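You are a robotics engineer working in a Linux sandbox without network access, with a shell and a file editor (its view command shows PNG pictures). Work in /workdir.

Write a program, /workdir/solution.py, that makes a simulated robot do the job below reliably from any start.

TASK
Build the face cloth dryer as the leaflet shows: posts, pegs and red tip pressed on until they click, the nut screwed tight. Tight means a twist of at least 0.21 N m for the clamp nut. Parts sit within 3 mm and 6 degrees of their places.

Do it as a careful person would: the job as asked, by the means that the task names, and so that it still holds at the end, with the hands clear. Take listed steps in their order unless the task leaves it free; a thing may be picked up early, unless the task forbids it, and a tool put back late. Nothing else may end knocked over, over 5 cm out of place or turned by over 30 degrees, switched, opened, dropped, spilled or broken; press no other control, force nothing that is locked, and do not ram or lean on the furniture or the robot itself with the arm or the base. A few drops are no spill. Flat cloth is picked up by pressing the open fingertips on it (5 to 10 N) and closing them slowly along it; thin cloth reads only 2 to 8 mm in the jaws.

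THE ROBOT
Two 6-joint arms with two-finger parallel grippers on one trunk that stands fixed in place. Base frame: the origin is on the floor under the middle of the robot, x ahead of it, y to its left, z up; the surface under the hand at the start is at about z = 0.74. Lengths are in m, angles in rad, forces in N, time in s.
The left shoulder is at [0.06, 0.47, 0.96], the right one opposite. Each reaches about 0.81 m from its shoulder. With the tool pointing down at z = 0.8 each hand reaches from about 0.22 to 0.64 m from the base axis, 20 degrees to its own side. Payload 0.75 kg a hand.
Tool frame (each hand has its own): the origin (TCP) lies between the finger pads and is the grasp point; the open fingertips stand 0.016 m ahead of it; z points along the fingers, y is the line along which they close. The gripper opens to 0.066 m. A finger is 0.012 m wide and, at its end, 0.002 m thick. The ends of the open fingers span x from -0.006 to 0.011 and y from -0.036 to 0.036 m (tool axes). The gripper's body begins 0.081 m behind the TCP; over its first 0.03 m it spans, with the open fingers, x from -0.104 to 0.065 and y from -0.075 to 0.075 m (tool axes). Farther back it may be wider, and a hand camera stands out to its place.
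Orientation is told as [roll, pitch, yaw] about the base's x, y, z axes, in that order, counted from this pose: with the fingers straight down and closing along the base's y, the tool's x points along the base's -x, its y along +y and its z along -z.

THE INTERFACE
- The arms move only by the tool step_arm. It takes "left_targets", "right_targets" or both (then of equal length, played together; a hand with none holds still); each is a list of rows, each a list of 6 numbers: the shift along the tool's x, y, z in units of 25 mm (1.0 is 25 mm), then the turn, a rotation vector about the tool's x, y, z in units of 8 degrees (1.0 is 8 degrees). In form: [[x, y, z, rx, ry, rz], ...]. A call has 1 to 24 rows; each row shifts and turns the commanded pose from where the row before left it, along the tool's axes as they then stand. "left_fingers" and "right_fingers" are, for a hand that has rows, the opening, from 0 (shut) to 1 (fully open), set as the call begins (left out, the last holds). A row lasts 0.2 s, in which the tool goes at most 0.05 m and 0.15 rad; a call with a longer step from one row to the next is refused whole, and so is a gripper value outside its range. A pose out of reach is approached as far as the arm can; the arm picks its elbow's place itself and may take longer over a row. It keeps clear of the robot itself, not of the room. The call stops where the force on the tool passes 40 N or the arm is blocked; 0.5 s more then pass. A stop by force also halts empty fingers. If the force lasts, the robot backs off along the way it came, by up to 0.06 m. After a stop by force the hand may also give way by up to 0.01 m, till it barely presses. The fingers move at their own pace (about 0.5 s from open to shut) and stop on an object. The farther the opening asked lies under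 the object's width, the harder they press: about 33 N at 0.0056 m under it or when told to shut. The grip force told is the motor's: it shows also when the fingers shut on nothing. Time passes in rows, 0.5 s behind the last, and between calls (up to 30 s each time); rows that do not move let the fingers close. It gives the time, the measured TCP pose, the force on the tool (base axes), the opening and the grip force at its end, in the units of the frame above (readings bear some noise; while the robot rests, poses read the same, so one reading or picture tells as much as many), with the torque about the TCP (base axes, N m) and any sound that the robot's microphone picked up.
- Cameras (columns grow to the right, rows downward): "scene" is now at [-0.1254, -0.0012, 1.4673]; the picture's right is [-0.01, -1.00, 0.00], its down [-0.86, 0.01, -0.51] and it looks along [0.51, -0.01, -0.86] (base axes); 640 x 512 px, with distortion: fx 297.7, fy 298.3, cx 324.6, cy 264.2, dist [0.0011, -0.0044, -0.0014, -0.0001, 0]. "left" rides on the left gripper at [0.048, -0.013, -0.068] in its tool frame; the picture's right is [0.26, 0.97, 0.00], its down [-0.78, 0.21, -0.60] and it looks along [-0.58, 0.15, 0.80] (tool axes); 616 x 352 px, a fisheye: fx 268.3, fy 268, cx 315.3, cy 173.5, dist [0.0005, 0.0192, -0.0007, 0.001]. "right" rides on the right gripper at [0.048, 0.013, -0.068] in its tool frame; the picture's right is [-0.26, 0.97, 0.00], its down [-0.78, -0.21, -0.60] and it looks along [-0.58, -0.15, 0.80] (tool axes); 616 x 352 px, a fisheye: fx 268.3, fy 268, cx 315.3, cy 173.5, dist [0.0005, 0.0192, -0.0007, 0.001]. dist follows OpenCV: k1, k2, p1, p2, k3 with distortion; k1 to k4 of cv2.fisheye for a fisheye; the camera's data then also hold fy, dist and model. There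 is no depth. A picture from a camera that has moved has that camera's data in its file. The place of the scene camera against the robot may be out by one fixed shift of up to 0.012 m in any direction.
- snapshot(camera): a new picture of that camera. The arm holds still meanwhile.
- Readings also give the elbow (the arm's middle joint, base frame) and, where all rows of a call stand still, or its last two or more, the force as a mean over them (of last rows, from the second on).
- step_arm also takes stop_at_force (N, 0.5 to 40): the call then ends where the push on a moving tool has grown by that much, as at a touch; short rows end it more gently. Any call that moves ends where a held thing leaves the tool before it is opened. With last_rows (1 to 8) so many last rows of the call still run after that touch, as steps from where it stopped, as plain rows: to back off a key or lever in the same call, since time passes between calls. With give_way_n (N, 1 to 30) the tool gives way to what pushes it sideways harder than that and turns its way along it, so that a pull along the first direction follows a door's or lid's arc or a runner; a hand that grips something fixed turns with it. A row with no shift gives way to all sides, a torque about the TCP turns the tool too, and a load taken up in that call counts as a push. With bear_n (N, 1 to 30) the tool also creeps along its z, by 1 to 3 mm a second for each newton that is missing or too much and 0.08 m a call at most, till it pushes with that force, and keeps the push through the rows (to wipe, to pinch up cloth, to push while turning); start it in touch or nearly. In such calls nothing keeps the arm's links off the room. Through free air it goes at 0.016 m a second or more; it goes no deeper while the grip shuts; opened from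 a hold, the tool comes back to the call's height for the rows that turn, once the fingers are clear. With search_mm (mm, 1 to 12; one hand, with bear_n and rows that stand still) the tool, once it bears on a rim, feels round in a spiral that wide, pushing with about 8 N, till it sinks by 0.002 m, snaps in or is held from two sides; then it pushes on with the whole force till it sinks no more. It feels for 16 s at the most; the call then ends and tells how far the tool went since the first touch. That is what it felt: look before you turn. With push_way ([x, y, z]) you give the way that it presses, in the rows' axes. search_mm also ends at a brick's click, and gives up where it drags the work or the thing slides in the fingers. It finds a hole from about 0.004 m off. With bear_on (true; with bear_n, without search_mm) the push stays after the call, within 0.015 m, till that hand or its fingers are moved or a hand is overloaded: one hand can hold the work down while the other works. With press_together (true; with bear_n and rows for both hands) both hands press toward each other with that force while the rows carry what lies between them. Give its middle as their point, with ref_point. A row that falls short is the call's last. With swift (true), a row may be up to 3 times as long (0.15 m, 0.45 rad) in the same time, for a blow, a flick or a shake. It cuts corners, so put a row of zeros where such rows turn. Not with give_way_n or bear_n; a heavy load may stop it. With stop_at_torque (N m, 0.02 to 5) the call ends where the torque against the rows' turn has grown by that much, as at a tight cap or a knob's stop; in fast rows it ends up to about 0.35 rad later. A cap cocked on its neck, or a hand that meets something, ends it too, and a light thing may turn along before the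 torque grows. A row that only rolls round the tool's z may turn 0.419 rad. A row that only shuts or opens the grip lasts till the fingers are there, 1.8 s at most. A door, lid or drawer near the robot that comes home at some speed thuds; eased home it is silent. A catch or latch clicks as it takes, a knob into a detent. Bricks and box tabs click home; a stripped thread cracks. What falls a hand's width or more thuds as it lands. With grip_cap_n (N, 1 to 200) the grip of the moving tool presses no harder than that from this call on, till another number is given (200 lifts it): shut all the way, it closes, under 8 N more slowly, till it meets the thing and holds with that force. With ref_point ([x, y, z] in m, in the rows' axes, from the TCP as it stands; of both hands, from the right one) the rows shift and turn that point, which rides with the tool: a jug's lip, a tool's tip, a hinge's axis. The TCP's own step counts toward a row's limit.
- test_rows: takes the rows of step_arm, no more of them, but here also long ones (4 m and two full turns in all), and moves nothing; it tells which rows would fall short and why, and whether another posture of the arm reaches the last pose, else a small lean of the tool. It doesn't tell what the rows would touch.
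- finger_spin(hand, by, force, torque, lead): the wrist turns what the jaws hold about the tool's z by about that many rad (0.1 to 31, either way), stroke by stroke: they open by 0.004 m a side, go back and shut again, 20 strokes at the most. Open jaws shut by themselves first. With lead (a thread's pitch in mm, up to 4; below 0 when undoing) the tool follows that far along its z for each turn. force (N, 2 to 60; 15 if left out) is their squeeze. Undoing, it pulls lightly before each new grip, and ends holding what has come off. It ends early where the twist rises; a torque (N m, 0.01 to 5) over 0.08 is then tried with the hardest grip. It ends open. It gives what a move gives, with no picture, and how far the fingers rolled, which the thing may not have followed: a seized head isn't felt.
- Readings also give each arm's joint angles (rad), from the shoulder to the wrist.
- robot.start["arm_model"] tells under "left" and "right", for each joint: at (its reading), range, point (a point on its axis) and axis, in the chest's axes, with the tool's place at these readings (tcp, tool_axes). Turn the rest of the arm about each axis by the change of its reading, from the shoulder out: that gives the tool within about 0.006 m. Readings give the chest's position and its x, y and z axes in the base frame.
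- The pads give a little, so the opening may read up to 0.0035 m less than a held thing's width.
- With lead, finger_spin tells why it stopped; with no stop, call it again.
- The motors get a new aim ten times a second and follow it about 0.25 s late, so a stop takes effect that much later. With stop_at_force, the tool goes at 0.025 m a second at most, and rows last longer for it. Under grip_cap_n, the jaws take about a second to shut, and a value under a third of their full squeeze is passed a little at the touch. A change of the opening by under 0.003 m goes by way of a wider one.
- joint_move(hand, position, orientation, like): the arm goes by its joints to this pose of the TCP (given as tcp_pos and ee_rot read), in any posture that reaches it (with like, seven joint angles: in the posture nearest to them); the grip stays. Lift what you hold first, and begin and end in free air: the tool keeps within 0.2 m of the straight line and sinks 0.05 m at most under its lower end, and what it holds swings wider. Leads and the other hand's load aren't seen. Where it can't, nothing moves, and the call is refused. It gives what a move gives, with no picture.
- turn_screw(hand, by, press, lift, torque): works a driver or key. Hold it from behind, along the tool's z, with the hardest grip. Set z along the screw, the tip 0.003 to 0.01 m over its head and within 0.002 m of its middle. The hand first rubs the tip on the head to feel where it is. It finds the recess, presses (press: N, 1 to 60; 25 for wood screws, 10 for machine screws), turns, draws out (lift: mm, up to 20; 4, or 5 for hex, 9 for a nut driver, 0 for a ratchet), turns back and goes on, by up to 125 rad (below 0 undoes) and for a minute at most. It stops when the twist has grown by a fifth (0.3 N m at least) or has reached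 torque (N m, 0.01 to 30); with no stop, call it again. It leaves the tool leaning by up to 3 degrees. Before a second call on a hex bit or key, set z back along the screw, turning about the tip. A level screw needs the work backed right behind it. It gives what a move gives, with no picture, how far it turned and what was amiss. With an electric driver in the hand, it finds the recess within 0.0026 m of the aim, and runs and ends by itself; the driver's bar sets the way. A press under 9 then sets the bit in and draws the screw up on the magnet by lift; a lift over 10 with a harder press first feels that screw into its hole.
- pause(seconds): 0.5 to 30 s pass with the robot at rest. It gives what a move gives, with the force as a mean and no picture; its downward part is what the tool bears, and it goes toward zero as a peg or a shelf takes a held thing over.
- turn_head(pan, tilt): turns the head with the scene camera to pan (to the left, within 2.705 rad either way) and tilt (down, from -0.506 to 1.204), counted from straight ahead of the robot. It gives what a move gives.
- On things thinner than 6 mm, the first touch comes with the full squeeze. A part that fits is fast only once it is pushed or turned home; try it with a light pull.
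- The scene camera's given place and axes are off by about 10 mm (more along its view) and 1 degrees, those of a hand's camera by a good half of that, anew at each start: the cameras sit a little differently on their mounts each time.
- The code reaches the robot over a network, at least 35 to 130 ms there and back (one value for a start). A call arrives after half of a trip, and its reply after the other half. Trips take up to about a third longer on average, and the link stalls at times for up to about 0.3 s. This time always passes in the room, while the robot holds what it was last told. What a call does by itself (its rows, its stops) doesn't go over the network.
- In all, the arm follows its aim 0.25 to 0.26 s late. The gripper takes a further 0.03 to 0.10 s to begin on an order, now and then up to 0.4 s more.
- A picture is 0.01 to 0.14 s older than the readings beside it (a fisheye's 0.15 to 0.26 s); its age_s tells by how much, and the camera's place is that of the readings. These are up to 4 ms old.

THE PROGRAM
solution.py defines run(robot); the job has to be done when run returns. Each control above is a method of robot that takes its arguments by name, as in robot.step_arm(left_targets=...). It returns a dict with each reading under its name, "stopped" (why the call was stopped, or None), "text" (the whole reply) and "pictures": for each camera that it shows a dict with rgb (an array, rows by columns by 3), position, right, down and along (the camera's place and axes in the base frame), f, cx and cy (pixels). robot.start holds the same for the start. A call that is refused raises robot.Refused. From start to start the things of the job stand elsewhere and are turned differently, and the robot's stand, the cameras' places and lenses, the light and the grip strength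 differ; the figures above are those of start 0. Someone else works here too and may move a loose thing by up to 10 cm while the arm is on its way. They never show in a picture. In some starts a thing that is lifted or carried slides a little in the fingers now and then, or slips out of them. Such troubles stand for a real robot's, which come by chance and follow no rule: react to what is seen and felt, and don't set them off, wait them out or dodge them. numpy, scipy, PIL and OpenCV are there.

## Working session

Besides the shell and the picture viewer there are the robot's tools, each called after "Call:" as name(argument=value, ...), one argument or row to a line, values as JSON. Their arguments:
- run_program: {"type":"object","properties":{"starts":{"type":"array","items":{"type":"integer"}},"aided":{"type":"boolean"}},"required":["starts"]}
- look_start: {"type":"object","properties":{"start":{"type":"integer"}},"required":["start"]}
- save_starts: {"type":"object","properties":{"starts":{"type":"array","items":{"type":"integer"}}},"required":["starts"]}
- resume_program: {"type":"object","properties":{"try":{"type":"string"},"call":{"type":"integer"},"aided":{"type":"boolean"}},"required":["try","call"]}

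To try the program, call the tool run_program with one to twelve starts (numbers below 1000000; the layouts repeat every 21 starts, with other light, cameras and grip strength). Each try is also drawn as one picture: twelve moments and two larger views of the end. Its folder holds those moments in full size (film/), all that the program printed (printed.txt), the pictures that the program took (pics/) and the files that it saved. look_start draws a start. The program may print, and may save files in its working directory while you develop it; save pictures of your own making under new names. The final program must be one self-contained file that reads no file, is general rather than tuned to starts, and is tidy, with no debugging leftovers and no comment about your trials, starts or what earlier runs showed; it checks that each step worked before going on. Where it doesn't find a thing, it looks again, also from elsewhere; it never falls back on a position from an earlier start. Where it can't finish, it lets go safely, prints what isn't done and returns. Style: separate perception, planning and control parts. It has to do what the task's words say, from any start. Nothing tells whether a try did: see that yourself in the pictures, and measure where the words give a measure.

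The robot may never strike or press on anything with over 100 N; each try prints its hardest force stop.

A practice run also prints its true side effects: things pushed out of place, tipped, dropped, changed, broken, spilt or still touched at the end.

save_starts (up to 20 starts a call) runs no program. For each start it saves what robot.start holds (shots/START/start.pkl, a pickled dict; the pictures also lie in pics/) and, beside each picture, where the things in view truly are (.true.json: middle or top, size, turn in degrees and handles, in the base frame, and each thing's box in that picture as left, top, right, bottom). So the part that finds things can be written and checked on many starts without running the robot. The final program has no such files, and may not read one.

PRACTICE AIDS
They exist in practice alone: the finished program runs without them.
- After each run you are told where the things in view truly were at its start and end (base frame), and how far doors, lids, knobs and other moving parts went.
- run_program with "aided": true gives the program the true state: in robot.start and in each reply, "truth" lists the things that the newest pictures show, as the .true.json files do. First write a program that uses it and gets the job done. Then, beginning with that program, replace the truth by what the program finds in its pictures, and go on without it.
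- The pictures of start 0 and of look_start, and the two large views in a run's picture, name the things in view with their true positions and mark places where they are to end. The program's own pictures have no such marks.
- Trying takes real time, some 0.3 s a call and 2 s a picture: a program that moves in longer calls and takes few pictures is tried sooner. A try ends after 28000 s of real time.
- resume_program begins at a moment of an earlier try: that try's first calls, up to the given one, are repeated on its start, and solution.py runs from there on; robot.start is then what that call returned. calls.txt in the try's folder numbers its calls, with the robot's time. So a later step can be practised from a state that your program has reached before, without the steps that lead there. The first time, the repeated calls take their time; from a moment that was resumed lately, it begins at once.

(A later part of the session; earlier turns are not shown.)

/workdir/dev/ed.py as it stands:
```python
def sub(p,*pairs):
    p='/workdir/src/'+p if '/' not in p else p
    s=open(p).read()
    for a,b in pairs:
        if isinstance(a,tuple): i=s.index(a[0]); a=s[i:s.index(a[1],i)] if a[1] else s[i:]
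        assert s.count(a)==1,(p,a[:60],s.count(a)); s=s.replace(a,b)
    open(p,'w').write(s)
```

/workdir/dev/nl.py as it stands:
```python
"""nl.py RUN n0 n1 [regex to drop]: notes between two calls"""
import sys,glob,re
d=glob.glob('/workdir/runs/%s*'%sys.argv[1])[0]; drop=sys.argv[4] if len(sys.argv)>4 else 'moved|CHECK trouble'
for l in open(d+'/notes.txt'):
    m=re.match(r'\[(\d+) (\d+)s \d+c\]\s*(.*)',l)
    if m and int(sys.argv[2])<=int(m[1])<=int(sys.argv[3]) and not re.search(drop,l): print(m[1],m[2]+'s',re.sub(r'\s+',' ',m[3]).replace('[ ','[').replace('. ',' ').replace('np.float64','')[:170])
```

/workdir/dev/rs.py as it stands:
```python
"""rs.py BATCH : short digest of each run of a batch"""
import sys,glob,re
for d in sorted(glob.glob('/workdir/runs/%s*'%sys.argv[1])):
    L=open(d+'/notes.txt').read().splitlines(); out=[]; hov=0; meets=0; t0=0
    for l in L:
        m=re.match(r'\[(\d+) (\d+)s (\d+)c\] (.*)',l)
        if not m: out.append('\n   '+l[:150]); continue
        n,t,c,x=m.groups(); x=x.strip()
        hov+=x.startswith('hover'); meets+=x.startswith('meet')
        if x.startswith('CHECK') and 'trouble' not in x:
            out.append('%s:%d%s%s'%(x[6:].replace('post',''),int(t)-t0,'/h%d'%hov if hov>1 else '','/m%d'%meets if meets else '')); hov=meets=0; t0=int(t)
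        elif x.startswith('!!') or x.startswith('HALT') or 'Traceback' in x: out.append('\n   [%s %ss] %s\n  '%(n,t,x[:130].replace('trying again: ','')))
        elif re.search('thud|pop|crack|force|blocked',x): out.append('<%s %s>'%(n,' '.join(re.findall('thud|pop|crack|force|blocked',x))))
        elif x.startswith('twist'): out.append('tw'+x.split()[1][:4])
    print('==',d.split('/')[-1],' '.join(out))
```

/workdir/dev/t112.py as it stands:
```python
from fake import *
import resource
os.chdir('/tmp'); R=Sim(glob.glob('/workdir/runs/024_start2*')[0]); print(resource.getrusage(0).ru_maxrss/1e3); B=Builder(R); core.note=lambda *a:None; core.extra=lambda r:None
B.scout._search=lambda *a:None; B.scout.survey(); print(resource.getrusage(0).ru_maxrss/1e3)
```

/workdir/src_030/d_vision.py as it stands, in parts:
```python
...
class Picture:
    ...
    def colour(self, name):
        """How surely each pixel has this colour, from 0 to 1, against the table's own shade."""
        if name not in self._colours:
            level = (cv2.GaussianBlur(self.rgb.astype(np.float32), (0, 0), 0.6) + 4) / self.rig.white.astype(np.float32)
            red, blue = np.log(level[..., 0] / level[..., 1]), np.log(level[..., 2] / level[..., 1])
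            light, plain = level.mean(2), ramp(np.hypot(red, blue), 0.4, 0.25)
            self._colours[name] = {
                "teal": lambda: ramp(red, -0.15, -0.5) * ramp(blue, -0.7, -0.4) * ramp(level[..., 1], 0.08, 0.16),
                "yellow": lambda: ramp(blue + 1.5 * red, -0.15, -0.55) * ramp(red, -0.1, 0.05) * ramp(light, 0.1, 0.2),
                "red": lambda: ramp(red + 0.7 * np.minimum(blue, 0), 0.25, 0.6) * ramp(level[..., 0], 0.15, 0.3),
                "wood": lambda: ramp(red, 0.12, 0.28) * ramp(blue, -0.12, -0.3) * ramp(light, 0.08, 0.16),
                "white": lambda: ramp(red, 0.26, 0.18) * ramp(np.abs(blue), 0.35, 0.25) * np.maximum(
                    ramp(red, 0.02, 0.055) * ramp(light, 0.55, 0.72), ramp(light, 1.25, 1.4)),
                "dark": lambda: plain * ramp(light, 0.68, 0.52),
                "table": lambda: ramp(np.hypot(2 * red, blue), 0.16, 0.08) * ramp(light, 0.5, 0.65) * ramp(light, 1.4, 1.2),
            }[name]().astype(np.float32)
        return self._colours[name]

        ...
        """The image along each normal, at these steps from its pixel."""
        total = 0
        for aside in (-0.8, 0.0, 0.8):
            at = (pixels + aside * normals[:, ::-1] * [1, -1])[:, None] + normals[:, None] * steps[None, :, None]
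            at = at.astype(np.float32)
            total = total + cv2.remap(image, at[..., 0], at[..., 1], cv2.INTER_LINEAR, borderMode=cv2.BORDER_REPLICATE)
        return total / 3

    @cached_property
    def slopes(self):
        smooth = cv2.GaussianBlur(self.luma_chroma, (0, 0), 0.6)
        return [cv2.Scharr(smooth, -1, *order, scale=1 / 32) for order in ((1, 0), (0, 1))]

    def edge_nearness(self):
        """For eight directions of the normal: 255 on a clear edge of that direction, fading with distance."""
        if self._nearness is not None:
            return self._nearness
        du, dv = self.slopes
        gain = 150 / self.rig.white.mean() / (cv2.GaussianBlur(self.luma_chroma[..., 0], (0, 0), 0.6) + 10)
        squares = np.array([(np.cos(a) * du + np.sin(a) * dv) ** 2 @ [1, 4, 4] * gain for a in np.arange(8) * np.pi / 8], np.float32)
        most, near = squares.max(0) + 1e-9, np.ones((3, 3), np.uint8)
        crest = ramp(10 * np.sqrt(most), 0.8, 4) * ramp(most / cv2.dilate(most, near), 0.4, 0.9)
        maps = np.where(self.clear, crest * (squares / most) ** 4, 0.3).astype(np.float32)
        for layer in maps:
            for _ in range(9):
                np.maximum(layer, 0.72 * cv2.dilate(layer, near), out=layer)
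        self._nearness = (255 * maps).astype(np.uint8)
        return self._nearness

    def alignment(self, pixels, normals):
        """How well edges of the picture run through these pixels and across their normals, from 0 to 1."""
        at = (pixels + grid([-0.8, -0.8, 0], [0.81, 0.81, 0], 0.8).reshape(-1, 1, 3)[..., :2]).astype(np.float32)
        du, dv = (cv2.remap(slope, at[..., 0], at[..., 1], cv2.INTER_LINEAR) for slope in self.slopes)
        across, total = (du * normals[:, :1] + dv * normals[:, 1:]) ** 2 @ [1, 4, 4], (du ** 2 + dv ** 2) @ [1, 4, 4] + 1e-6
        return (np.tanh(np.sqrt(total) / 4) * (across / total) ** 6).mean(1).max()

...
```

```bash
cd /workdir/dev; cat > e87.py <<'EOF'
from ed import sub
sub('d_vision.py', ('''    @cached_property
    def slopes(self):''','''    def slopes(self):'''),('du, dv = self.slopes\n','du, dv = self.slopes()\n'),('for slope in self.slopes)','for slope in self.slopes())'),
('''        if name not in self._colours:
''','''        if name not in self._colours:
            self._colours = dict(list(self._colours.items())[-2:])
'''))
EOF
python e87.py; time python t112.py; grep -n "slopes" ../src/*.py
```

```text
import 118
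log 129
builder 163
_find_furniture 173 173
_tour 210 210
_calibrate 255 255
__init__ 255 255
find 308 338
find 326 338
find 348 378
find 348 378
find 356 378
find 356 378
find 384 414
find 397 414
find 397 414
_find 397 414
397 424.768
../src/a_geometry.py:13:from scipy.stats import theilslopes
../src/d_vision.py:154:    def slopes(self):
../src/d_vision.py:162:        du, dv = self.slopes()
../src/d_vision.py:177:        du, dv = (cv2.remap(slope, at[..., 0], at[..., 1], cv2.INTER_LINEAR) for slope in self.slopes())
../src/e_search.py:142:    slope = theilslopes(x, y)[0]
real	0m43.300s
user	0m43.013s
sys	0m0.252s
```

Call:
run_program(
  starts=[16,17,18,19,22,33,34,35,36],
)

```text
start 16: the program ran to its end; ended at 2719 s after 1598 calls; force stops 0; side effects: none; picture: runs/031_start16/film.png
truly, at the start (base frame, m): dryer foot middle [0.557, -0.021, 0.758], turned 2.0 degrees; drip dish middle [0.681, 0.324, 0.756], turned -30.0 degrees; arm hub middle [0.379, 0.038, 0.758], turned -161.0 degrees; dryer arm middle [0.486, -0.548, 0.749], turned -106.0 degrees; dryer arm middle [0.563, -0.334, 0.759], turned -55.0 degrees; dryer arm middle [0.532, -0.534, 0.75], turned 98.0 degrees; dryer arm middle [0.511, -0.162, 0.745], turned 163.0 degrees; dryer arm middle [0.687, -0.445, 0.748], turned -95.0 degrees; dryer arm middle [0.465, -0.331, 0.753], turned 64.0 degrees; hub cover middle [0.503, 0.155, 0.756], turned 66.0 degrees; short post middle [0.468, 0.335, 0.814], turned -90.0 degrees; post coupler middle [0.482, 0.384, 0.764], turned -100.0 degrees; threaded post middle [0.468, 0.275, 0.829], turned -90.0 degrees; hanging peg middle [0.62, -0.222, 0.752], turned -152.0 degrees; hanging peg middle [0.339, -0.355, 0.751],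 turned -103.0 degrees; hanging peg middle [0.643, -0.322, 0.755], turned 94.0 degrees
truly, at the end (base frame, m): dryer foot middle [0.399, -0.143, 0.758], turned 1.0 degrees; drip dish middle [0.4, -0.143, 0.761], turned -60.0 degrees; arm hub middle [0.4, -0.143, 1.002], turned -180.0 degrees; dryer arm middle [0.362, -0.208, 1.007], turned -120.0 degrees; dryer arm middle [0.437, -0.078, 1.007], turned 60.0 degrees; dryer arm middle [0.325, -0.143, 1.007], turned -180.0 degrees; dryer arm middle [0.361, -0.078, 1.007], turned 121.0 degrees; dryer arm middle [0.475, -0.142, 1.007], turned 0.0 degrees; dryer arm middle [0.437, -0.208, 1.007], turned -61.0 degrees; hub cover middle [0.4, -0.143, 1.022], turned -20.0 degrees; short post middle [0.399, -0.143, 0.821], turned -59.0 degrees; post coupler middle [0.399, -0.143, 0.89], turned -178.0 degrees; threaded post middle [0.399, -0.143, 0.973], turned -118.0 degrees; hanging peg middle [0.333, -0.031, 1.011], turned 120.0 degrees; hanging peg middle [0.465, -0.03, 1.011], turned 60.0 degrees; hanging peg middle [0.53, -0.142, 1.011], turned 0.0 degrees
open: []

start 17: the program ran to its end; ended at 1789 s after 1141 calls; force stops 0; side effects: none; picture: runs/031_start17/film.png
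truly, at the start (base frame, m): dryer foot middle [0.473, -0.018, 0.758], turned 85.0 degrees; drip dish middle [0.538, 0.387, 0.757], turned 80.0 degrees; arm hub middle [0.703, 0.135, 0.758], turned -70.0 degrees; dryer arm middle [0.293, -0.22, 0.745], turned 90.0 degrees; dryer arm middle [0.442, -0.156, 0.745], turned 178.0 degrees; dryer arm middle [0.519, -0.348, 0.753], turned 171.0 degrees; dryer arm middle [0.528, -0.233, 0.753], turned 5.0 degrees; dryer arm middle [0.354, -0.286, 0.753], turned 102.0 degrees; dryer arm middle [0.566, -0.423, 0.753], turned 166.0 degrees; hub cover middle [0.314, -0.038, 0.748], turned 8.0 degrees; short post middle [0.418, 0.385, 0.814], turned -90.0 degrees; post coupler middle [0.344, 0.108, 0.759], turned 92.0 degrees; threaded post middle [0.418, 0.325, 0.829], turned -90.0 degrees; hanging peg middle [0.635, -0.258, 0.751], turned 129.0 degrees; hanging peg middle [0.572, -0.346, 0.755], turned 74.0 degrees; hanging peg middle [0.416, -0.476, 0.75], turned 174.0 degrees
truly, at the end (base frame, m): dryer foot middle [0.338, 0.064, 0.758], turned 92.0 degrees; drip dish middle [0.337, 0.065, 0.761], turned 35.0 degrees; arm hub middle [0.338, 0.064, 1.002], turned -33.0 degrees; dryer arm middle [0.335, -0.011, 1.007], turned -92.0 degrees; dryer arm middle [0.275, 0.105, 1.007], turned 147.0 degrees; dryer arm middle [0.341, 0.14, 1.007], turned 88.0 degrees; dryer arm middle [0.271, 0.03, 1.007], turned -153.0 degrees; dryer arm middle [0.403, 0.027, 1.007], turned -28.0 degrees; dryer arm middle [0.405, 0.099, 1.007], turned 27.0 degrees; hub cover middle [0.337, 0.065, 1.022], turned 30.0 degrees; short post middle [0.338, 0.064, 0.821], turned -88.0 degrees; post coupler middle [0.338, 0.064, 0.89], turned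 149.0 degrees; threaded post middle [0.338, 0.064, 0.973], turned -32.0 degrees; hanging peg middle [0.454, 0.124, 1.011], turned 27.0 degrees; hanging peg middle [0.334, -0.065, 1.01], turned -92.0 degrees; hanging peg middle [0.229, 0.134, 1.01], turned 149.0 degrees
open: []

start 18: the program ran to its end; ended at 1863 s after 1163 calls; force stops 0; side effects: none; picture: runs/031_start18/film.png
truly, at the start (base frame, m): dryer foot middle [0.362, -0.101, 0.758], turned 121.0 degrees; drip dish middle [0.587, 0.272, 0.757], turned 50.0 degrees; arm hub middle [0.42, 0.101, 0.766], turned -59.0 degrees; dryer arm middle [0.51, -0.483, 0.753], turned -64.0 degrees; dryer arm middle [0.528, -0.248, 0.75], turned 74.0 degrees; dryer arm middle [0.427, -0.384, 0.753], turned -125.0 degrees; dryer arm middle [0.437, -0.565, 0.745], turned 9.0 degrees; dryer arm middle [0.541, -0.352, 0.766], turned -90.0 degrees; dryer arm middle [0.475, -0.287, 0.753], turned -109.0 degrees; hub cover middle [0.609, -0.096, 0.748], turned 134.0 degrees; short post middle [0.418, 0.285, 0.814], turned -90.0 degrees; post coupler middle [0.263, 0.07, 0.759], turned 163.0 degrees; threaded post middle [0.418, 0.225, 0.829], turned -90.0 degrees; hanging peg middle [0.474, -0.425, 0.755], turned 95.0 degrees; hanging peg middle [0.451, -0.499, 0.78], turned -63.0 degrees; hanging peg middle [0.432, -0.222, 0.747], turned -115.0 degrees
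truly, at the end (base frame, m): dryer foot middle [0.361, -0.1, 0.758], turned 121.0 degrees; drip dish middle [0.362, -0.101, 0.761], turned -1.0 degrees; arm hub middle [0.361, -0.101, 1.002], turned -120.0 degrees; dryer arm middle [0.399, -0.035, 1.007], turned 60.0 degrees; dryer arm middle [0.436, -0.102, 1.007], turned -2.0 degrees; dryer arm middle [0.398, -0.166, 1.007], turned -61.0 degrees; dryer arm middle [0.324, -0.035, 1.007], turned 120.0 degrees; dryer arm middle [0.323, -0.165, 1.007], turned -120.0 degrees; dryer arm middle [0.286, -0.101, 1.007], turned -180.0 degrees; hub cover middle [0.361, -0.101, 1.022], turned 106.0 degrees; short post middle [0.361, -0.1, 0.821], turned 61.0 degrees; post coupler middle [0.361, -0.1, 0.89], turned -59.0 degrees; threaded post middle [0.361, -0.101, 0.973], turned -180.0 degrees; hanging peg middle [0.296, -0.213, 1.011], turned -121.0 degrees; hanging peg middle [0.425, -0.214, 1.01], turned -61.0 degrees; hanging peg middle [0.296, 0.012, 1.011], turned 121.0 degrees
open: []

start 19: the program ran to its end; ended at 2563 s after 1461 calls; force stops 0; side effects: none; picture: runs/031_start19/film.png
truly, at the start (base frame, m): dryer foot middle [0.593, -0.015, 0.758], turned -90.0 degrees; drip dish middle [0.711, 0.346, 0.757], turned 117.0 degrees; arm hub middle [0.702, 0.145, 0.765], turned -80.0 degrees; dryer arm middle [0.39, -0.256, 0.748], turned 92.0 degrees; dryer arm middle [0.485, -0.252, 0.766], turned -90.0 degrees; dryer arm middle [0.569, -0.085, 0.757], turned 55.0 degrees; dryer arm middle [0.528, -0.353, 0.753], turned -163.0 degrees; dryer arm middle [0.641, -0.252, 0.766], turned -90.0 degrees; dryer arm middle [0.531, -0.164, 0.751], turned -43.0 degrees; hub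 cover middle [0.415, 0.252, 0.756], turned -139.0 degrees; short post middle [0.518, 0.385, 0.814], turned -90.0 degrees; post coupler middle [0.455, 0.072, 0.759], turned -171.0 degrees; threaded post middle [0.518, 0.325, 0.829], turned -90.0 degrees; hanging peg middle [0.518, -0.285, 0.755], turned 147.0 degrees; hanging peg middle [0.713, -0.329, 0.755], turned -167.0 degrees; hanging peg middle [0.466, -0.423, 0.755], turned -84.0 degrees
truly, at the end (base frame, m): dryer foot middle [0.442, -0.099, 0.758], turned -84.0 degrees; drip dish middle [0.442, -0.099, 0.761], turned 95.0 degrees; arm hub middle [0.442, -0.099, 1.002], turned -147.0 degrees; dryer arm middle [0.51, -0.132, 1.005], turned -27.0 degrees; dryer arm middle [0.446, -0.174, 1.005], turned -87.0 degrees; dryer arm middle [0.505, -0.057, 1.005], turned 33.0 degrees; dryer arm middle [0.437, -0.023, 1.005], turned 94.0 degrees; dryer arm middle [0.379, -0.141, 1.005], turned -146.0 degrees; dryer arm middle [0.374, -0.065, 1.005], turned 154.0 degrees; hub cover middle [0.441, -0.099, 1.023], turned 89.0 degrees; short post middle [0.442, -0.099, 0.821], turned -146.0 degrees; post coupler middle [0.442, -0.099, 0.89], turned -143.0 degrees; threaded post middle [0.442, -0.099, 0.973], turned 157.0 degrees; hanging peg middle [0.563, -0.276, 0.755], turned -8.0 degrees; hanging peg middle [0.724, -0.328, 0.755], turned -167.0 degrees; hanging peg middle [0.472, -0.427, 0.755], turned -83.0 degrees
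/workdir/src/k_task.py:237: RuntimeWarning: invalid value encountered in scalar subtract
  return planner.best_pick([part], onward, poses)[0] - min(costs.min() for costs in onward.values())
open: [('nut', 1), ('red tip', 1)]

start 22: the program ran to its end; ended at 1571 s after 951 calls; force stops 0; side effects: none; picture: runs/031_start22/film.png
truly, at the start (base frame, m): dryer foot middle [0.544, 0.009, 0.758], turned 3.0 degrees; drip dish middle [0.59, 0.368, 0.757], turned 178.0 degrees; arm hub middle [0.351, 0.292, 0.766], turned -178.0 degrees; dryer arm middle [0.414, -0.464, 0.748], turned 2.0 degrees; dryer arm middle [0.476, -0.163, 0.745], turned -173.0 degrees; dryer arm middle [0.646, -0.257, 0.745], turned -85.0 degrees; dryer arm middle [0.536, -0.345, 0.753], turned 139.0 degrees; dryer arm middle [0.683, 0.106, 0.745], turned -80.0 degrees; dryer arm middle [0.569, -0.253, 0.753], turned 16.0 degrees; hub cover middle [0.385, 0.159, 0.756], turned -133.0 degrees; short post middle [0.418, 0.385, 0.814], turned -90.0 degrees; post coupler middle [0.327, -0.063, 0.759], turned 98.0 degrees; threaded post middle [0.418, 0.325, 0.829], turned -90.0 degrees; hanging peg middle [0.504, -0.207, 0.78], turned -60.0 degrees; hanging peg middle [0.359, -0.244, 0.755], turned 133.0 degrees; hanging peg middle [0.604, -0.45, 0.754], turned 25.0 degrees
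truly, at the end (base frame, m): dryer foot middle [0.366, 0.072, 0.758], turned -8.0 degrees; drip dish middle [0.366, 0.073, 0.761], turned 120.0 degrees; arm hub middle [0.366, 0.072, 1.002], turned 111.0 degrees; dryer arm middle [0.339, 0.143, 1.007], turned 111.0 degrees; dryer arm middle [0.318, 0.014, 1.007], turned -129.0 degrees; dryer arm middle [0.414, 0.131, 1.007], turned 51.0 degrees; dryer arm middle [0.392, 0.002, 1.007], turned -69.0 degrees; dryer arm middle [0.44, 0.06, 1.007], turned -9.0 degrees; dryer arm middle [0.292, 0.085, 1.007], turned 171.0 degrees; hub cover middle [0.366, 0.073, 1.022], turned -150.0 degrees; short post middle [0.366, 0.072, 0.821], turned -68.0 degrees; post coupler middle [0.366, 0.072, 0.89], turned 112.0 degrees; threaded post middle [0.366, 0.072, 0.973], turned 51.0 degrees; hanging peg middle [0.504, -0.207, 0.78], turned -60.0 degrees; hanging peg middle [0.359, -0.244, 0.755], turned 133.0 degrees; hanging peg middle [0.604, -0.45, 0.754], turned 25.0 degrees
open: [('red tip', 1), ('peg', 6)]

start 33: the program ran to its end; ended at 2902 s after 1699 calls; force stops 0; side effects: none; picture: runs/031_start33/film.png
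truly, at the start (base frame, m): dryer foot middle [0.585, -0.04, 0.758], turned -19.0 degrees; drip dish middle [0.69, 0.293, 0.757], turned -175.0 degrees; arm hub middle [0.71, 0.145, 0.766], turned -161.0 degrees; dryer arm middle [0.424, -0.15, 0.745], turned -82.0 degrees; dryer arm middle [0.542, -0.18, 0.745], turned -6.0 degrees; dryer arm middle [0.376, -0.473, 0.748], turned -27.0 degrees; dryer arm middle [0.431, -0.394, 0.753], turned -167.0 degrees; dryer arm middle [0.537, -0.283, 0.766], turned 88.0 degrees; dryer arm middle [0.631, -0.311, 0.753], turned -20.0 degrees; hub cover middle [0.519, 0.148, 0.756], turned 36.0 degrees; short post middle [0.526, 0.323, 0.814], turned -88.0 degrees; post coupler middle [0.407, 0.104, 0.764], turned -102.0 degrees; threaded post middle [0.528, 0.263, 0.829], turned -88.0 degrees; hanging peg middle [0.475, -0.213, 0.747], turned 108.0 degrees; hanging peg middle [0.507, -0.487, 0.755], turned -27.0 degrees; hanging peg middle [0.756, -0.536, 0.747], turned 170.0 degrees
truly, at the end (base frame, m): dryer foot middle [0.439, -0.144, 0.758], turned -16.0 degrees; drip dish middle [0.439, -0.144, 0.761], turned 87.0 degrees; arm hub middle [0.439, -0.144, 1.002], turned -136.0 degrees; dryer arm middle [0.493, -0.092, 1.007], turned 44.0 degrees; dryer arm middle [0.421, -0.072, 1.007], turned 104.0 degrees; dryer arm middle [0.367, -0.124, 1.007], turned 165.0 degrees; dryer arm middle [0.384, -0.196, 1.007], turned -137.0 degrees; dryer arm middle [0.456, -0.217, 1.007], turned -77.0 degrees; dryer arm middle [0.512, -0.165, 1.007], turned -16.0 degrees; hub cover middle [0.439, -0.145, 1.022], turned -33.0 degrees; short post middle [0.439, -0.144, 0.821], turned -17.0 degrees; post coupler middle [0.439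, -0.144, 0.89], turned 164.0 degrees; threaded post middle [0.439, -0.144, 0.973], turned -135.0 degrees; hanging peg middle [0.314, -0.11, 1.01], turned 163.0 degrees; hanging peg middle [0.345, -0.234, 1.011], turned -134.0 degrees; hanging peg middle [0.813, -0.537, 0.747], turned -176.0 degrees
open: [('peg', 1)]

start 34: the program ran to its end; ended at 1677 s after 1052 calls; force stops 0; side effects: none; picture: runs/031_start34/film.png
truly, at the start (base frame, m): dryer foot middle [0.495, -0.02, 0.758], turned -90.0 degrees; drip dish middle [0.621, 0.391, 0.757], turned -88.0 degrees; arm hub middle [0.663, 0.04, 0.758], turned -173.0 degrees; dryer arm middle [0.354, -0.382, 0.753], turned -49.0 degrees; dryer arm middle [0.325, -0.267, 0.755], turned 47.0 degrees; dryer arm middle [0.362, -0.103, 0.745], turned -95.0 degrees; dryer arm middle [0.622, -0.083, 0.745], turned -94.0 degrees; dryer arm middle [0.572, -0.431, 0.755], turned -94.0 degrees; dryer arm middle [0.362, 0.046, 0.745], turned -86.0 degrees; hub cover middle [0.49, 0.178, 0.755], turned 144.0 degrees; short post middle [0.439, 0.416, 0.814], turned -81.0 degrees; post coupler middle [0.456, 0.308, 0.767], turned 142.0 degrees; threaded post middle [0.449, 0.357, 0.829], turned -81.0 degrees; hanging peg middle [0.436, -0.227, 0.755], turned -60.0 degrees; hanging peg middle [0.453, -0.157, 0.747], turned -85.0 degrees; hanging peg middle [0.459, -0.468, 0.75], turned 154.0 degrees
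truly, at the end (base frame, m): dryer foot middle [0.326, 0.094, 0.758], turned -88.0 degrees; drip dish middle [0.326, 0.094, 0.761], turned -131.0 degrees; arm hub middle [0.326, 0.094, 1.002], turned 153.0 degrees; dryer arm middle [0.322, 0.169, 1.007], turned 94.0 degrees; dryer arm middle [0.263, 0.052, 1.007], turned -147.0 degrees; dryer arm middle [0.26, 0.128, 1.007], turned 152.0 degrees; dryer arm middle [0.393, 0.06, 1.007], turned -27.0 degrees; dryer arm middle [0.331, 0.019, 1.007], turned -87.0 degrees; dryer arm middle [0.389, 0.135, 1.007], turned 33.0 degrees; hub cover middle [0.327, 0.094, 1.022], turned -178.0 degrees; short post middle [0.326, 0.094, 0.821], turned -88.0 degrees; post coupler middle [0.326, 0.094, 0.89], turned 152.0 degrees; threaded post middle [0.326, 0.094, 0.973], turned -26.0 degrees; hanging peg middle [0.217, 0.022, 1.011], turned -146.0 degrees; hanging peg middle [0.319, 0.223, 1.011], turned 93.0 degrees; hanging peg middle [0.211, 0.154, 1.011], turned 154.0 degrees
open: []

start 35: the program ran to its end; ended at 2081 s after 1353 calls; force stops 0; side effects: none; picture: runs/031_start35/film.png
truly, at the start (base frame, m): dryer foot middle [0.521, -0.039, 0.758], turned 164.0 degrees; drip dish middle [0.608, 0.347, 0.757], turned 133.0 degrees; arm hub middle [0.61, 0.147, 0.766], turned 135.0 degrees; dryer arm middle [0.288, -0.247, 0.748], turned -86.0 degrees; dryer arm middle [0.554, -0.166, 0.745], turned -171.0 degrees; dryer arm middle [0.589, -0.491, 0.745], turned 25.0 degrees; dryer arm middle [0.563, -0.212, 0.766], turned -13.0 degrees; dryer arm middle [0.369, -0.451, 0.753], turned -53.0 degrees; dryer arm middle [0.505, -0.465, 0.751], turned -131.0 degrees; hub cover middle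 [0.391, 0.14, 0.755], turned -67.0 degrees; short post middle [0.45, 0.381, 0.814], turned -92.0 degrees; post coupler middle [0.339, 0.003, 0.759], turned 53.0 degrees; threaded post middle [0.448, 0.321, 0.829], turned -92.0 degrees; hanging peg middle [0.353, -0.379, 0.78], turned 124.0 degrees; hanging peg middle [0.44, -0.245, 0.755], turned -112.0 degrees; hanging peg middle [0.349, -0.118, 0.747], turned 121.0 degrees
truly, at the end (base frame, m): dryer foot middle [0.33, 0.066, 0.758], turned 164.0 degrees; drip dish middle [0.33, 0.067, 0.761], turned 88.0 degrees; arm hub middle [0.33, 0.066, 1.002], turned 98.0 degrees; dryer arm middle [0.4, 0.038, 1.007], turned -22.0 degrees; dryer arm middle [0.389, 0.112, 1.007], turned 38.0 degrees; dryer arm middle [0.271, 0.02, 1.007], turned -143.0 degrees; dryer arm middle [0.341, -0.009, 1.007], turned -82.0 degrees; dryer arm middle [0.32, 0.14, 1.007], turned 98.0 degrees; dryer arm middle [0.26, 0.094, 1.007], turned 158.0 degrees; hub cover middle [0.33, 0.067, 1.022], turned -85.0 degrees; short post middle [0.33, 0.066, 0.821], turned -76.0 degrees; post coupler middle [0.33, 0.066, 0.89], turned -77.0 degrees; threaded post middle [0.33, 0.066, 0.973], turned -19.0 degrees; hanging peg middle [0.451, 0.017, 1.011], turned -22.0 degrees; hanging peg middle [0.21, 0.114, 1.01], turned 158.0 degrees; hanging peg middle [0.348, -0.063, 1.01], turned -82.0 degrees
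open: []

start 36: the program ran to its end; ended at 1497 s after 860 calls; force stops 0; side effects: none; picture: runs/031_start36/film.png
truly, at the start (base frame, m): dryer foot middle [0.585, -0.027, 0.758], turned -80.0 degrees; drip dish middle [0.619, 0.375, 0.757], turned 84.0 degrees; arm hub middle [0.643, 0.232, 0.766], turned -86.0 degrees; dryer arm middle [0.47, -0.379, 0.753], turned 177.0 degrees; dryer arm middle [0.504, -0.47, 0.753], turned -4.0 degrees; dryer arm middle [0.678, -0.243, 0.745], turned 104.0 degrees; dryer arm middle [0.379, -0.256, 0.766], turned 92.0 degrees; dryer arm middle [0.441, -0.266, 0.766], turned 45.0 degrees; dryer arm middle [0.691, -0.379, 0.745], turned -81.0 degrees; hub cover middle [0.351, 0.213, 0.756], turned -69.0 degrees; short post middle [0.468, 0.335, 0.814], turned -90.0 degrees; post coupler middle [0.433, 0.043, 0.759], turned 167.0 degrees; threaded post middle [0.468, 0.275, 0.829], turned -90.0 degrees; hanging peg middle [0.425, -0.118, 0.747], turned 150.0 degrees; hanging peg middle [0.412, -0.174, 0.747], turned 141.0 degrees; hanging peg middle [0.452, -0.334, 0.78], turned 164.0 degrees
truly, at the end (base frame, m): dryer foot middle [0.402, -0.14, 0.758], turned -81.0 degrees; drip dish middle [0.402, -0.14, 0.761], turned 115.0 degrees; arm hub middle [0.401, -0.14, 1.002], turned -81.0 degrees; dryer arm middle [0.343, -0.188, 1.005], turned -141.0 degrees; dryer arm middle [0.413, -0.215, 1.005], turned -81.0 degrees; dryer arm middle [0.472, -0.167, 1.005], turned -21.0 degrees; dryer arm middle [0.378, -0.259, 0.766], turned 100.0 degrees; dryer arm middle [0.331, -0.114, 1.005], turned 159.0 degrees; dryer arm middle [0.39, -0.066, 1.005], turned 99.0 degrees; hub cover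 middle [0.459, -0.584, 0.748], turned -22.0 degrees; short post middle [0.402, -0.14, 0.821], turned -141.0 degrees; post coupler middle [0.402, -0.14, 0.89], turned -141.0 degrees; threaded post middle [0.402, -0.14, 0.973], turned 161.0 degrees; hanging peg middle [0.386, -0.596, 0.747], turned 5.0 degrees; hanging peg middle [0.529, -0.579, 0.747], turned 6.0 degrees; hanging peg middle [0.451, -0.333, 0.78], turned 164.0 degrees
open: [('arm', 1), ('cover', 1)]
```

```bash
cd /workdir/dev; python rs.py 031 | grep -v '^\s*$' | cut -c1-260
```

```text
== 031_start16 survey:176 foot:229 dish1:60 short1:51 coupler1:56 threaded1:53 hub1:75 
   [397 712s] !! the arm is not where it was seen
   arm1:115 arm2:78/h2 arm3:46 
   [550 967s] !! the arm is not seen in the right hand
   <601 thud> 
   [604 1051s] !! the arm is not on its seat
   arm4:269/h2/m5 
   [734 1284s] !! the arm cannot be joined as it lies in the fingers
   arm5:173/h2/m3 
   [798 1394s] !! the arm is not where it was seen
   [820 1441s] !! the arm is not where it was seen
   arm6:181/m2 cover1:64 
   [983 1704s] !! the nut is not seen on its thread
   [994 1728s] !! the fingers are blocked on their way to the nut
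   [1091 1866s] !! the nut slipped out of the right hand
   tw0.01 tw0.31 nut1:270 redtip1:56 peg1:65/m1 peg2:71/m1 
   [1240 2096s] !! the peg is not where it was seen
   peg3:143/m2 peg4:100/m2 peg5:90/m2 
   [1509 2570s] !! the hands cannot meet to pass the peg
   [1536 2611s] !! the peg cannot be joined as it lies in the fingers
   peg6:285/m6 
   [1598 2719s] !! the dryer is built
== 031_start17 survey:173 foot:105 dish1:60 short1:49 coupler1:41 threaded1:50 hub1:54 arm1:53 arm2:66/m1 arm3:49 
   [442 720s] !! the arm slipped out of the right hand
   arm4:126/m1 arm5:67/m1 arm6:73/m1 cover1:56 
   [778 1212s] !! the nut slipped out of the left hand
   tw-0.0 tw0.38 nut1:215 redtip1:50 peg1:56 peg2:51 peg3:70/m1 peg4:76/m1 
   [1038 1605s] !! a view is left out: there is no free way for the left arm
   peg5:118/m2 peg6:122/m3 
   [1141 1789s] !! the dryer is built
== 031_start18 survey:82 foot:86 dish1:44 short1:40 coupler1:61 threaded1:39 
   [209 361s] !! the hub is not where it was seen
   [272 486s] !! the hub has missed its joint
   hub1:222/h4 arm1:57 arm2:55 arm3:86/m1 
   [481 835s] !! the hands cannot meet to pass the arm
   arm4:159/m5 arm5:94/m2 arm6:88/m2 cover1:49 
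   [831 1345s] !! the nut slipped out of the right hand
   [844 1370s] !! the fingers are blocked on their way to the nut
   tw0.01 tw0.43 nut1:235 redtip1:57 peg1:44 peg2:73/m1 peg3:51 peg4:82/m1 peg5:62/m1 peg6:88/m2 
   [1163 1863s] !! the dryer is built
== 031_start19 survey:179 foot:340 dish1:60 short1:43 coupler1:45 threaded1:39 hub1:69/h2 arm1:46 arm2:58 arm3:56 arm4:103/m2 
   [684 1126s] !! the arm has missed its joint
   arm5:120/h2/m1 arm6:100/m2 cover1:55 
   [941 1558s] !! the nut is not where it was seen
   [1014 1695s] !! the nut is not where it was seen
   [1316 2277s] !! the nut could not be brought into a good grip
   [1416 2468s] !! the nut is not where it was seen
   [1461 2563s] !! no nut is to be found
   [1461 2563s] !! not done: nut (1 to go), red tip (1 to go), peg (6 to go)
== 031_start22 survey:91 foot:152 dish1:54 short1:53 coupler1:44 threaded1:52 hub1:89/h2 arm1:65 arm2:81/m1 arm3:70/m1 arm4:89/m1 arm5:79/m1 arm6:128/h2/m2 cover1:58 
   [680 1138s] !! the nut cannot be joined as it lies in the fingers
   [680 1138s] !! the nut cannot be joined in this grip
   [680 1138s] !! the nut cannot be joined in this grip
   [680 1138s] !! the nut cannot be joined in this grip
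   [818 1343s] !! the nut slipped out of the left hand
   [835 1380s] !! the nut slipped out of the left hand
   [848 1401s] !! the nut slipped out of the left hand
   [862 1416s] !! the fingers missed the nut
   nut1:314 
   [888 1456s] !! the red tip and the threaded post are not seen as expected
   [897 1474s] !! the red tip and the threaded post are not seen as expected
   [905 1483s] !! the red tip and the threaded post are not seen as expected
   [915 1502s] !! the red tip and the threaded post are not seen as expected
   [942 1550s] !! the red tip and the threaded post are not seen as expected
   [951 1571s] !! not done: red tip (1 to go), peg (6 to go), the nut is not surely home
== 031_start33 survey:84 foot:889 dish1:48 short1:51 coupler1:51 threaded1:45 hub1:86 arm1:56 arm2:48 arm3:60 
   [804 1439s] !! the arm is not where it was seen
   [822 1478s] !! the arm is not where it was seen
   arm4:173/h2 
   [920 1637s] !! there is no free way for the right arm
   arm5:150/m2 arm6:103/m2 cover1:51 tw-0.0 tw0.38 nut1:205 redtip1:52 peg1:47 peg2:59 peg3:121/m3 peg4:98/m2 peg5:98/m2 
   [1614 2736s] !! there is no way to take the peg
   [1698 2900s] !! there is no way to take the peg
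   [1699 2900s] HALT time
== 031_start34 survey:84 foot:174 dish1:51 short1:50 coupler1:68 threaded1:47 hub1:57 arm1:54 arm2:56 arm3:52 arm4:66/m1 arm5:70/m1 arm6:65/m1 cover1:58 tw0.01 tw0.32 nut1:196 
   [734 1155s] !! the red tip is not where it was seen
   redtip1:80 peg1:53 peg2:46 peg3:68/m1 peg4:62/m1 
   [972 1522s] !! a view is left out: there is no free way for the left arm
   peg5:121/m2 peg6:89/m2 
   [1052 1677s] !! the dryer is built
== 031_start35 survey:187 <137 blocked> foot:127 dish1:58 short1:49 coupler1:41 threaded1:35 hub1:103/h3 arm1:83/m1 arm2:79/m1 arm3:69/m1 arm4:64/m1 arm5:79/m1 arm6:83/m1 cover1:59 tw-0.0 tw0.38 nut1:197 redtip1:44 
   [905 1366s] !! the peg is not where it was seen
   peg1:103/m1 peg2:72/m1 peg3:55 peg4:78/m1 
   [1130 1723s] !! the peg cannot be joined as it lies in the fingers
   [1181 1794s] !! the hands cannot meet to pass the peg
   peg5:211/m6 
   [1232 1876s] !! no peg is to be found
   peg6:195/m2 
   [1353 2081s] !! the dryer is built
== 031_start36 survey:185 foot:240 dish1:61 short1:45 coupler1:46 threaded1:51 
   [394 688s] !! the hub cannot be joined as it lies in the fingers
   [394 688s] !! the hub cannot be joined in this grip
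   [394 688s] !! the hub cannot be joined in this grip
   [394 688s] !! the hub cannot be joined in this grip
   hub1:147/h2 arm1:57 arm2:54 arm3:101/m2 
   [637 1088s] !! the arm and the hub are not seen as expected
   arm4:155/m2 arm5:108/m2 
   [736 1250s] !! no arm is to be found
   [775 1328s] !! no arm is to be found
   [804 1387s] !! no arm is to be found
   [832 1444s] !! no arm is to be found
   [860 1497s] !! no arm is to be found
   [860 1497s] !! not done: arm (1 to go), cover (1 to go), nut (1 to go), red tip (1 to go), peg (6 to go)
```

```bash
cd /workdir/dev; python nl.py 031_start22 660 890 'moved|CHECK trouble|fits' | cut -c1-200
```

```text
661 1105s joint [0.78 0.75] [0.1 1.3 1.2 0.4 0.4 -0 ] astray [0.8 0 0.8 0 0.1 -0.3]
661 1105s RESULT cover clicks 0 [0.8 0 0.8 0 0.1 -0.3]
661 1105s CHECK cover1
661 1105s pick nut 0.58 left [[0.55, inf]]
666 1113s look nut 0.59 [-2.8 3.8 -0 0.9 0.4 3.1]
670 1118s grip nut left miss [0.6 0.7 -0.8] width 30.5/31.0
680 1138s joint [0.56 0.68] [-1.5 -0.4 0.9 0.3 0.6 1.4] astray [2.9 -3.3 38.1 0.1 -20.6 0.4]
680 1138s !! trying again: the nut cannot be joined as it lies in the fingers
680 1138s !! trying again: the nut cannot be joined in this grip
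680 1138s !! trying again: the nut cannot be joined in this grip
680 1138s !! trying again: the nut cannot be joined in this grip
692 1162s board board 0.008174026939395368 ((0.9268566908375858), 432) ((0.5413214591337575), 410)
692 1162s board rack 0.001262523072744215 ((0.8152299204846338), 1449) ((0.7942894422941132), 1449)
692 1162s pick nut 0.67 left [[0.66, inf]]
694 1166s look nut 0.74 [0 -0.1 -0.4 0.1 1.7 2.8]
698 1171s grip nut left miss [1 -0.4 -0.9] width 30.8/31.0
706 1186s joint [0.76 0.71] [0.9 -1.6 -0.7 -0.8 -0.5 -2.9] astray [-0.1 -1.6 38.4 0.1 0.2 2.7]
709 1188s joint [0.75 0.8 ] [1.9 -0.2 -0.7 -0.2 -0.5 -0.2] astray [-1.1 -0.1 30.8 -0.2 0.3 0.2]
710 1190s hover [-0.3 0.1 27.5 -0.2 0.3 -0.2] [0 0.]
711 1191s touch [0.1 0.1 18.1 -0.3 0.9 0.2]
712 1194s push 4 [0.2 -1.1 18.8 0.1 0.3 0 ]
713 1197s push 4 [-0.3 -0.1 8.2 -0.1 0.5 -0.2]
714 1200s push 4 [0.4 -0.5 5.9 0.1 -0.7 -0.1]
715 1203s push 4 [-0.3 -0.3 5.9 -0.1 -0.7 -0 ]
716 1206s push 8 [-0.5 -0.9 5.3 -0.1 -1 0 ]
719 1210s STROKE None 2.1394396182212025 [-1.6 -1.3 4.9 -0.9 -0.6 -118.1] [0.28, 0.19, 0.06]
724 1216s joint [0.63 0.67] [-1.1 0.4 -0.8 0.5 0.1 -1.1] astray [0.1 0.2 6.6 -0.9 0.1 -117.8]
729 1222s regrip [0.1 -0.2 -2.1 1.2 0.4 0 ] 30.7
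731 1226s STROKE None 2.1451701992516408 [-0.9 0.1 6.3 -1.9 -2.2 -3.8] [-0.21, -0.11, 0.07]
736 1231s joint [0.67 0.77] [-0.9 0.9 -0.3 0.2 0.4 0.9] astray [0 -0.2 6 -1.8 -1.2 -1.7]
741 1237s regrip [-0.1 -0.1 -3.1 0.5 0.2 0.1] 30.4
743 1241s STROKE None 2.0931384606488193 [-1.1 -0.5 5.3 -0.9 -2.3 115.6] [-0.09, -0.19, 0.06]
748 1246s joint [0.63 0.71] [0.1 -0.4 1.1 -0.2 -0.1 -0.7] astray [0.3 -0.1 4.5 -1.1 -0.9 114.6]
750 1250s regrip [0 0 1.2 0.4 0.3 -0.1] 30.4
752 1254s STROKE None 2.1377988435550126 [-0.9 -0 3.9 0.4 0.8 -128.1] [-0.11, -0.18, 0.09]
757 1259s joint [0.66 0.77] [-0.3 1 -0.7 0.5 0.1 -0 ] astray [-0.1 -0.1 4.2 -0.2 -1.4 -125.9]
761 1264s regrip [-0.4 -0.5 -3.1 0.1 0.2 -0.1] 30.9
763 1268s STROKE None 2.041556394465302 [-0.9 0.7 3.6 0.8 -1 -5.9] [-0.07, -0.06, 0.03]
768 1274s joint [0.68 0.72] [0.8 -1 -0.6 -0.4 -0.2 1.7] astray [-0.1 0.3 3.5 -0.2 -0.1 -7.7]
770 1277s regrip [0 0 -0.4 -0.2 0.1 -0.1] 30.9
772 1281s STROKE None 2.0923892828645005 [-0.9 -0.1 2.5 0.4 -0.5 115.1] [-0.02, 0.03, 0.04]
777 1286s joint [0.68 0.73] [-1.1 0.1 0.2 -0.2 0.2 -1 ] astray [0.2 -0.1 2.9 -1 -0 114.7]
782 1292s regrip [-0.1 0.2 1.2 -0.5 0.4 -0.1] 30.6
784 1296s STROKE None 2.093017831270659 [0.1 0.1 2.2 1.3 1.8 -125.4] [0.04, 0.14, 0.06]
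789 1302s joint [0.64 0.8 ] [0.1 -0.7 0.2 -0.4 0.2 0.3] astray [0.2 -0.3 1.7 0.2 0.3 -124.8]
791 1305s regrip [-0.3 0.5 -0.3 0 0.1 0.2] 30.4
793 1310s STROKE None 2.1481694611080813 [-0.1 -0.9 1.1 -0.2 0.3 -7.6] [0.08, -0.11, 0.07]
798 1315s joint [0.64 0.76] [-0.2 1.2 -0.2 0.6 -0.1 0.8] astray [-0.3 0.3 0.3 -1.2 0.8 -9.3]
803 1321s regrip [-0.3 0.8 -3.9 0.8 0.2 -0 ] 30.8
805 1325s STROKE None 2.1420261035054455 [-0.2 -1.7 -0.6 -3 0 105.2] [0.21, 0.21, 0.06]
810 1330s joint [0.65 0.77] [0.3 0.9 -0.3 0.5 -0.2 -0.5] astray [0.1 0.1 0.9 -3.7 0.3 105.6]
815 1336s regrip [0.4 -0.1 -0.5 0.1 0 0 ] 31.2
818 1343s !! the nut slipped out of the left hand
822 1345s joint [0.7 0.78] [0.3 -1.7 -0.2 -0.6 -0.2 -1.4] astray [-0 -0.3 -0.2 -0.8 -0.6 -0.7]
822 1345s RESULT nut clicks 0 [-0 -0.3 -0.2 -0.8 -0.6 -0.7]
827 1356s grip nut left miss [0.6 0.3 0.7] width 31.1/31.0
829 1358s step_arm ['stopped in row 2 (left hand): the torque grew by the amount asked; the commanded pose is now the measured one']
829 1358s STROKE stopped in row 2 (left hand): the torque grew by the amount asked; the commanded pose is now the measured one -0.1544751393073602 [-1.8 -0.7 -0.2 -0.3 0 -7.6] [0.0
832 1367s slow 0.30511787303242216 [-0.1, 0.28, 0.35]
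833 1372s slow 0.8012360928910692 [0.12, 0.35, 0.41]
835 1380s !! the nut slipped out of the left hand
839 1382s joint [0.72 0.84] [1.6 -0.1 0.6 -0 0 -1 ] astray [0.2 -0.1 -0.4 -0.1 -0.1 -0.7]
839 1382s RESULT nut clicks 0 [0.2 -0.1 -0.4 -0.1 -0.1 -0.7]
842 1390s grip nut left miss [-0.1 -0.2 -0.4] width 30.4/31.0
844 1392s step_arm ['stopped in row 2 (left hand): the torque grew by the amount asked; the commanded pose is now the measured one']
844 1392s STROKE stopped in row 2 (left hand): the torque grew by the amount asked; the commanded pose is now the measured one -0.21888719978346652 [-2.4 -0.6 -0.7 -0.1 0.4 -2.8] [
847 1400s step_arm ['stopped in row 18 (left hand): the held thing left the tool; the commanded pose is now the measured one']
848 1401s !! the nut slipped out of the left hand
853 1404s joint [0.71 0.43] [14.3 1.1 0 0.2 0.8 -1 ] astray [0 0 2.3 0 0 0 ]
853 1404s joint [0.5 0.24] [8.7 -1.1 -6.1 -1.2 1.4 0.3] astray [0 0 14 0 0 0.]
853 1404s joint [0.28 0.22] [1.5 -3.6 0.8 -0.1 -0.4 0.4] astray [0 0 23.4 0 0 0 ]
853 1404s RESULT nut clicks 0 [0 0 0 0 0 0.]
860 1413s grip nut left miss [0.2 0.4 -4.6] width 0.0/31.0
862 1416s !! the fingers missed the nut
866 1419s joint [0.67 0.43] [13.1 2.5 2.8 0.2 0.6 -1.2] astray [0 0 0 0 0 0.]
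866 1419s joint [0.75 0.44] [12.5 2.8 0.9 0.5 1.1 0.1] astray [0 0 2.3 0 0 0 ]
866 1419s joint [0.51 0.37] [9.1 3 -5.2 -0 0.2 -2.3] astray [0 0 14 0 0 0.]
866 1419s joint [0.31 0.16] [0.4 -0.9 -0.7 0.1 -0.3 -0.6] astray [0 0 23.4 0 0 0 ]
866 1419s RESULT nut clicks 0 [0 0 0 0 0 0.]
866 1419s CHECK nut1
866 1419s pick red tip 0.12 left [[0.04, 0.16]]
869 1426s look red tip 0.73 [-0.5 -0.3 -0 -4.5 1.8 0.4]
874 1432s grip red tip left miss [0.5 0.7 0.6] width 17.0/17.0
881 1443s joint [0.74 0.31] [-0.4 -0.1 -1.2 -0.3 -0.7 0.9] astray [-0.5 0.5 28.4 -0 -0.1 -0.2]
881 1443s joint [0.74 0.34] [-0.7 0.5 -1.3 -0.1 -0.6 1.4] astray [-0.5 0.5 28.4 -0 -0.1 -0.2]
881 1443s joint [0.81 0.4 ] [10 4.2 0.4 0.5 1.3 -0.9] astray [-0.5 0.5 28.4 -0 -0.1 -0.2]
888 1456s joint [0.78 0.24] [-1.3 0.4 0.3 -0.3 -0.4 -0.9] astray [-0.9 0.3 28.3 0 -0 -0.1]
888 1456s joint [0.81 0.23] [-1.5 -0.4 -1.5 -0.3 -0.2 1.6] astray [-0.9 0.3 28.3 0 -0 -0.1]
888 1456s joint [0.78 0.4 ] [12 -0 -0.8 -0.6 1.2 -0.3] astray [-0.9 0.3 28.3 0 -0 -0.1]
888 1456s !! trying again: the red tip and the threaded post are not seen as expected
```

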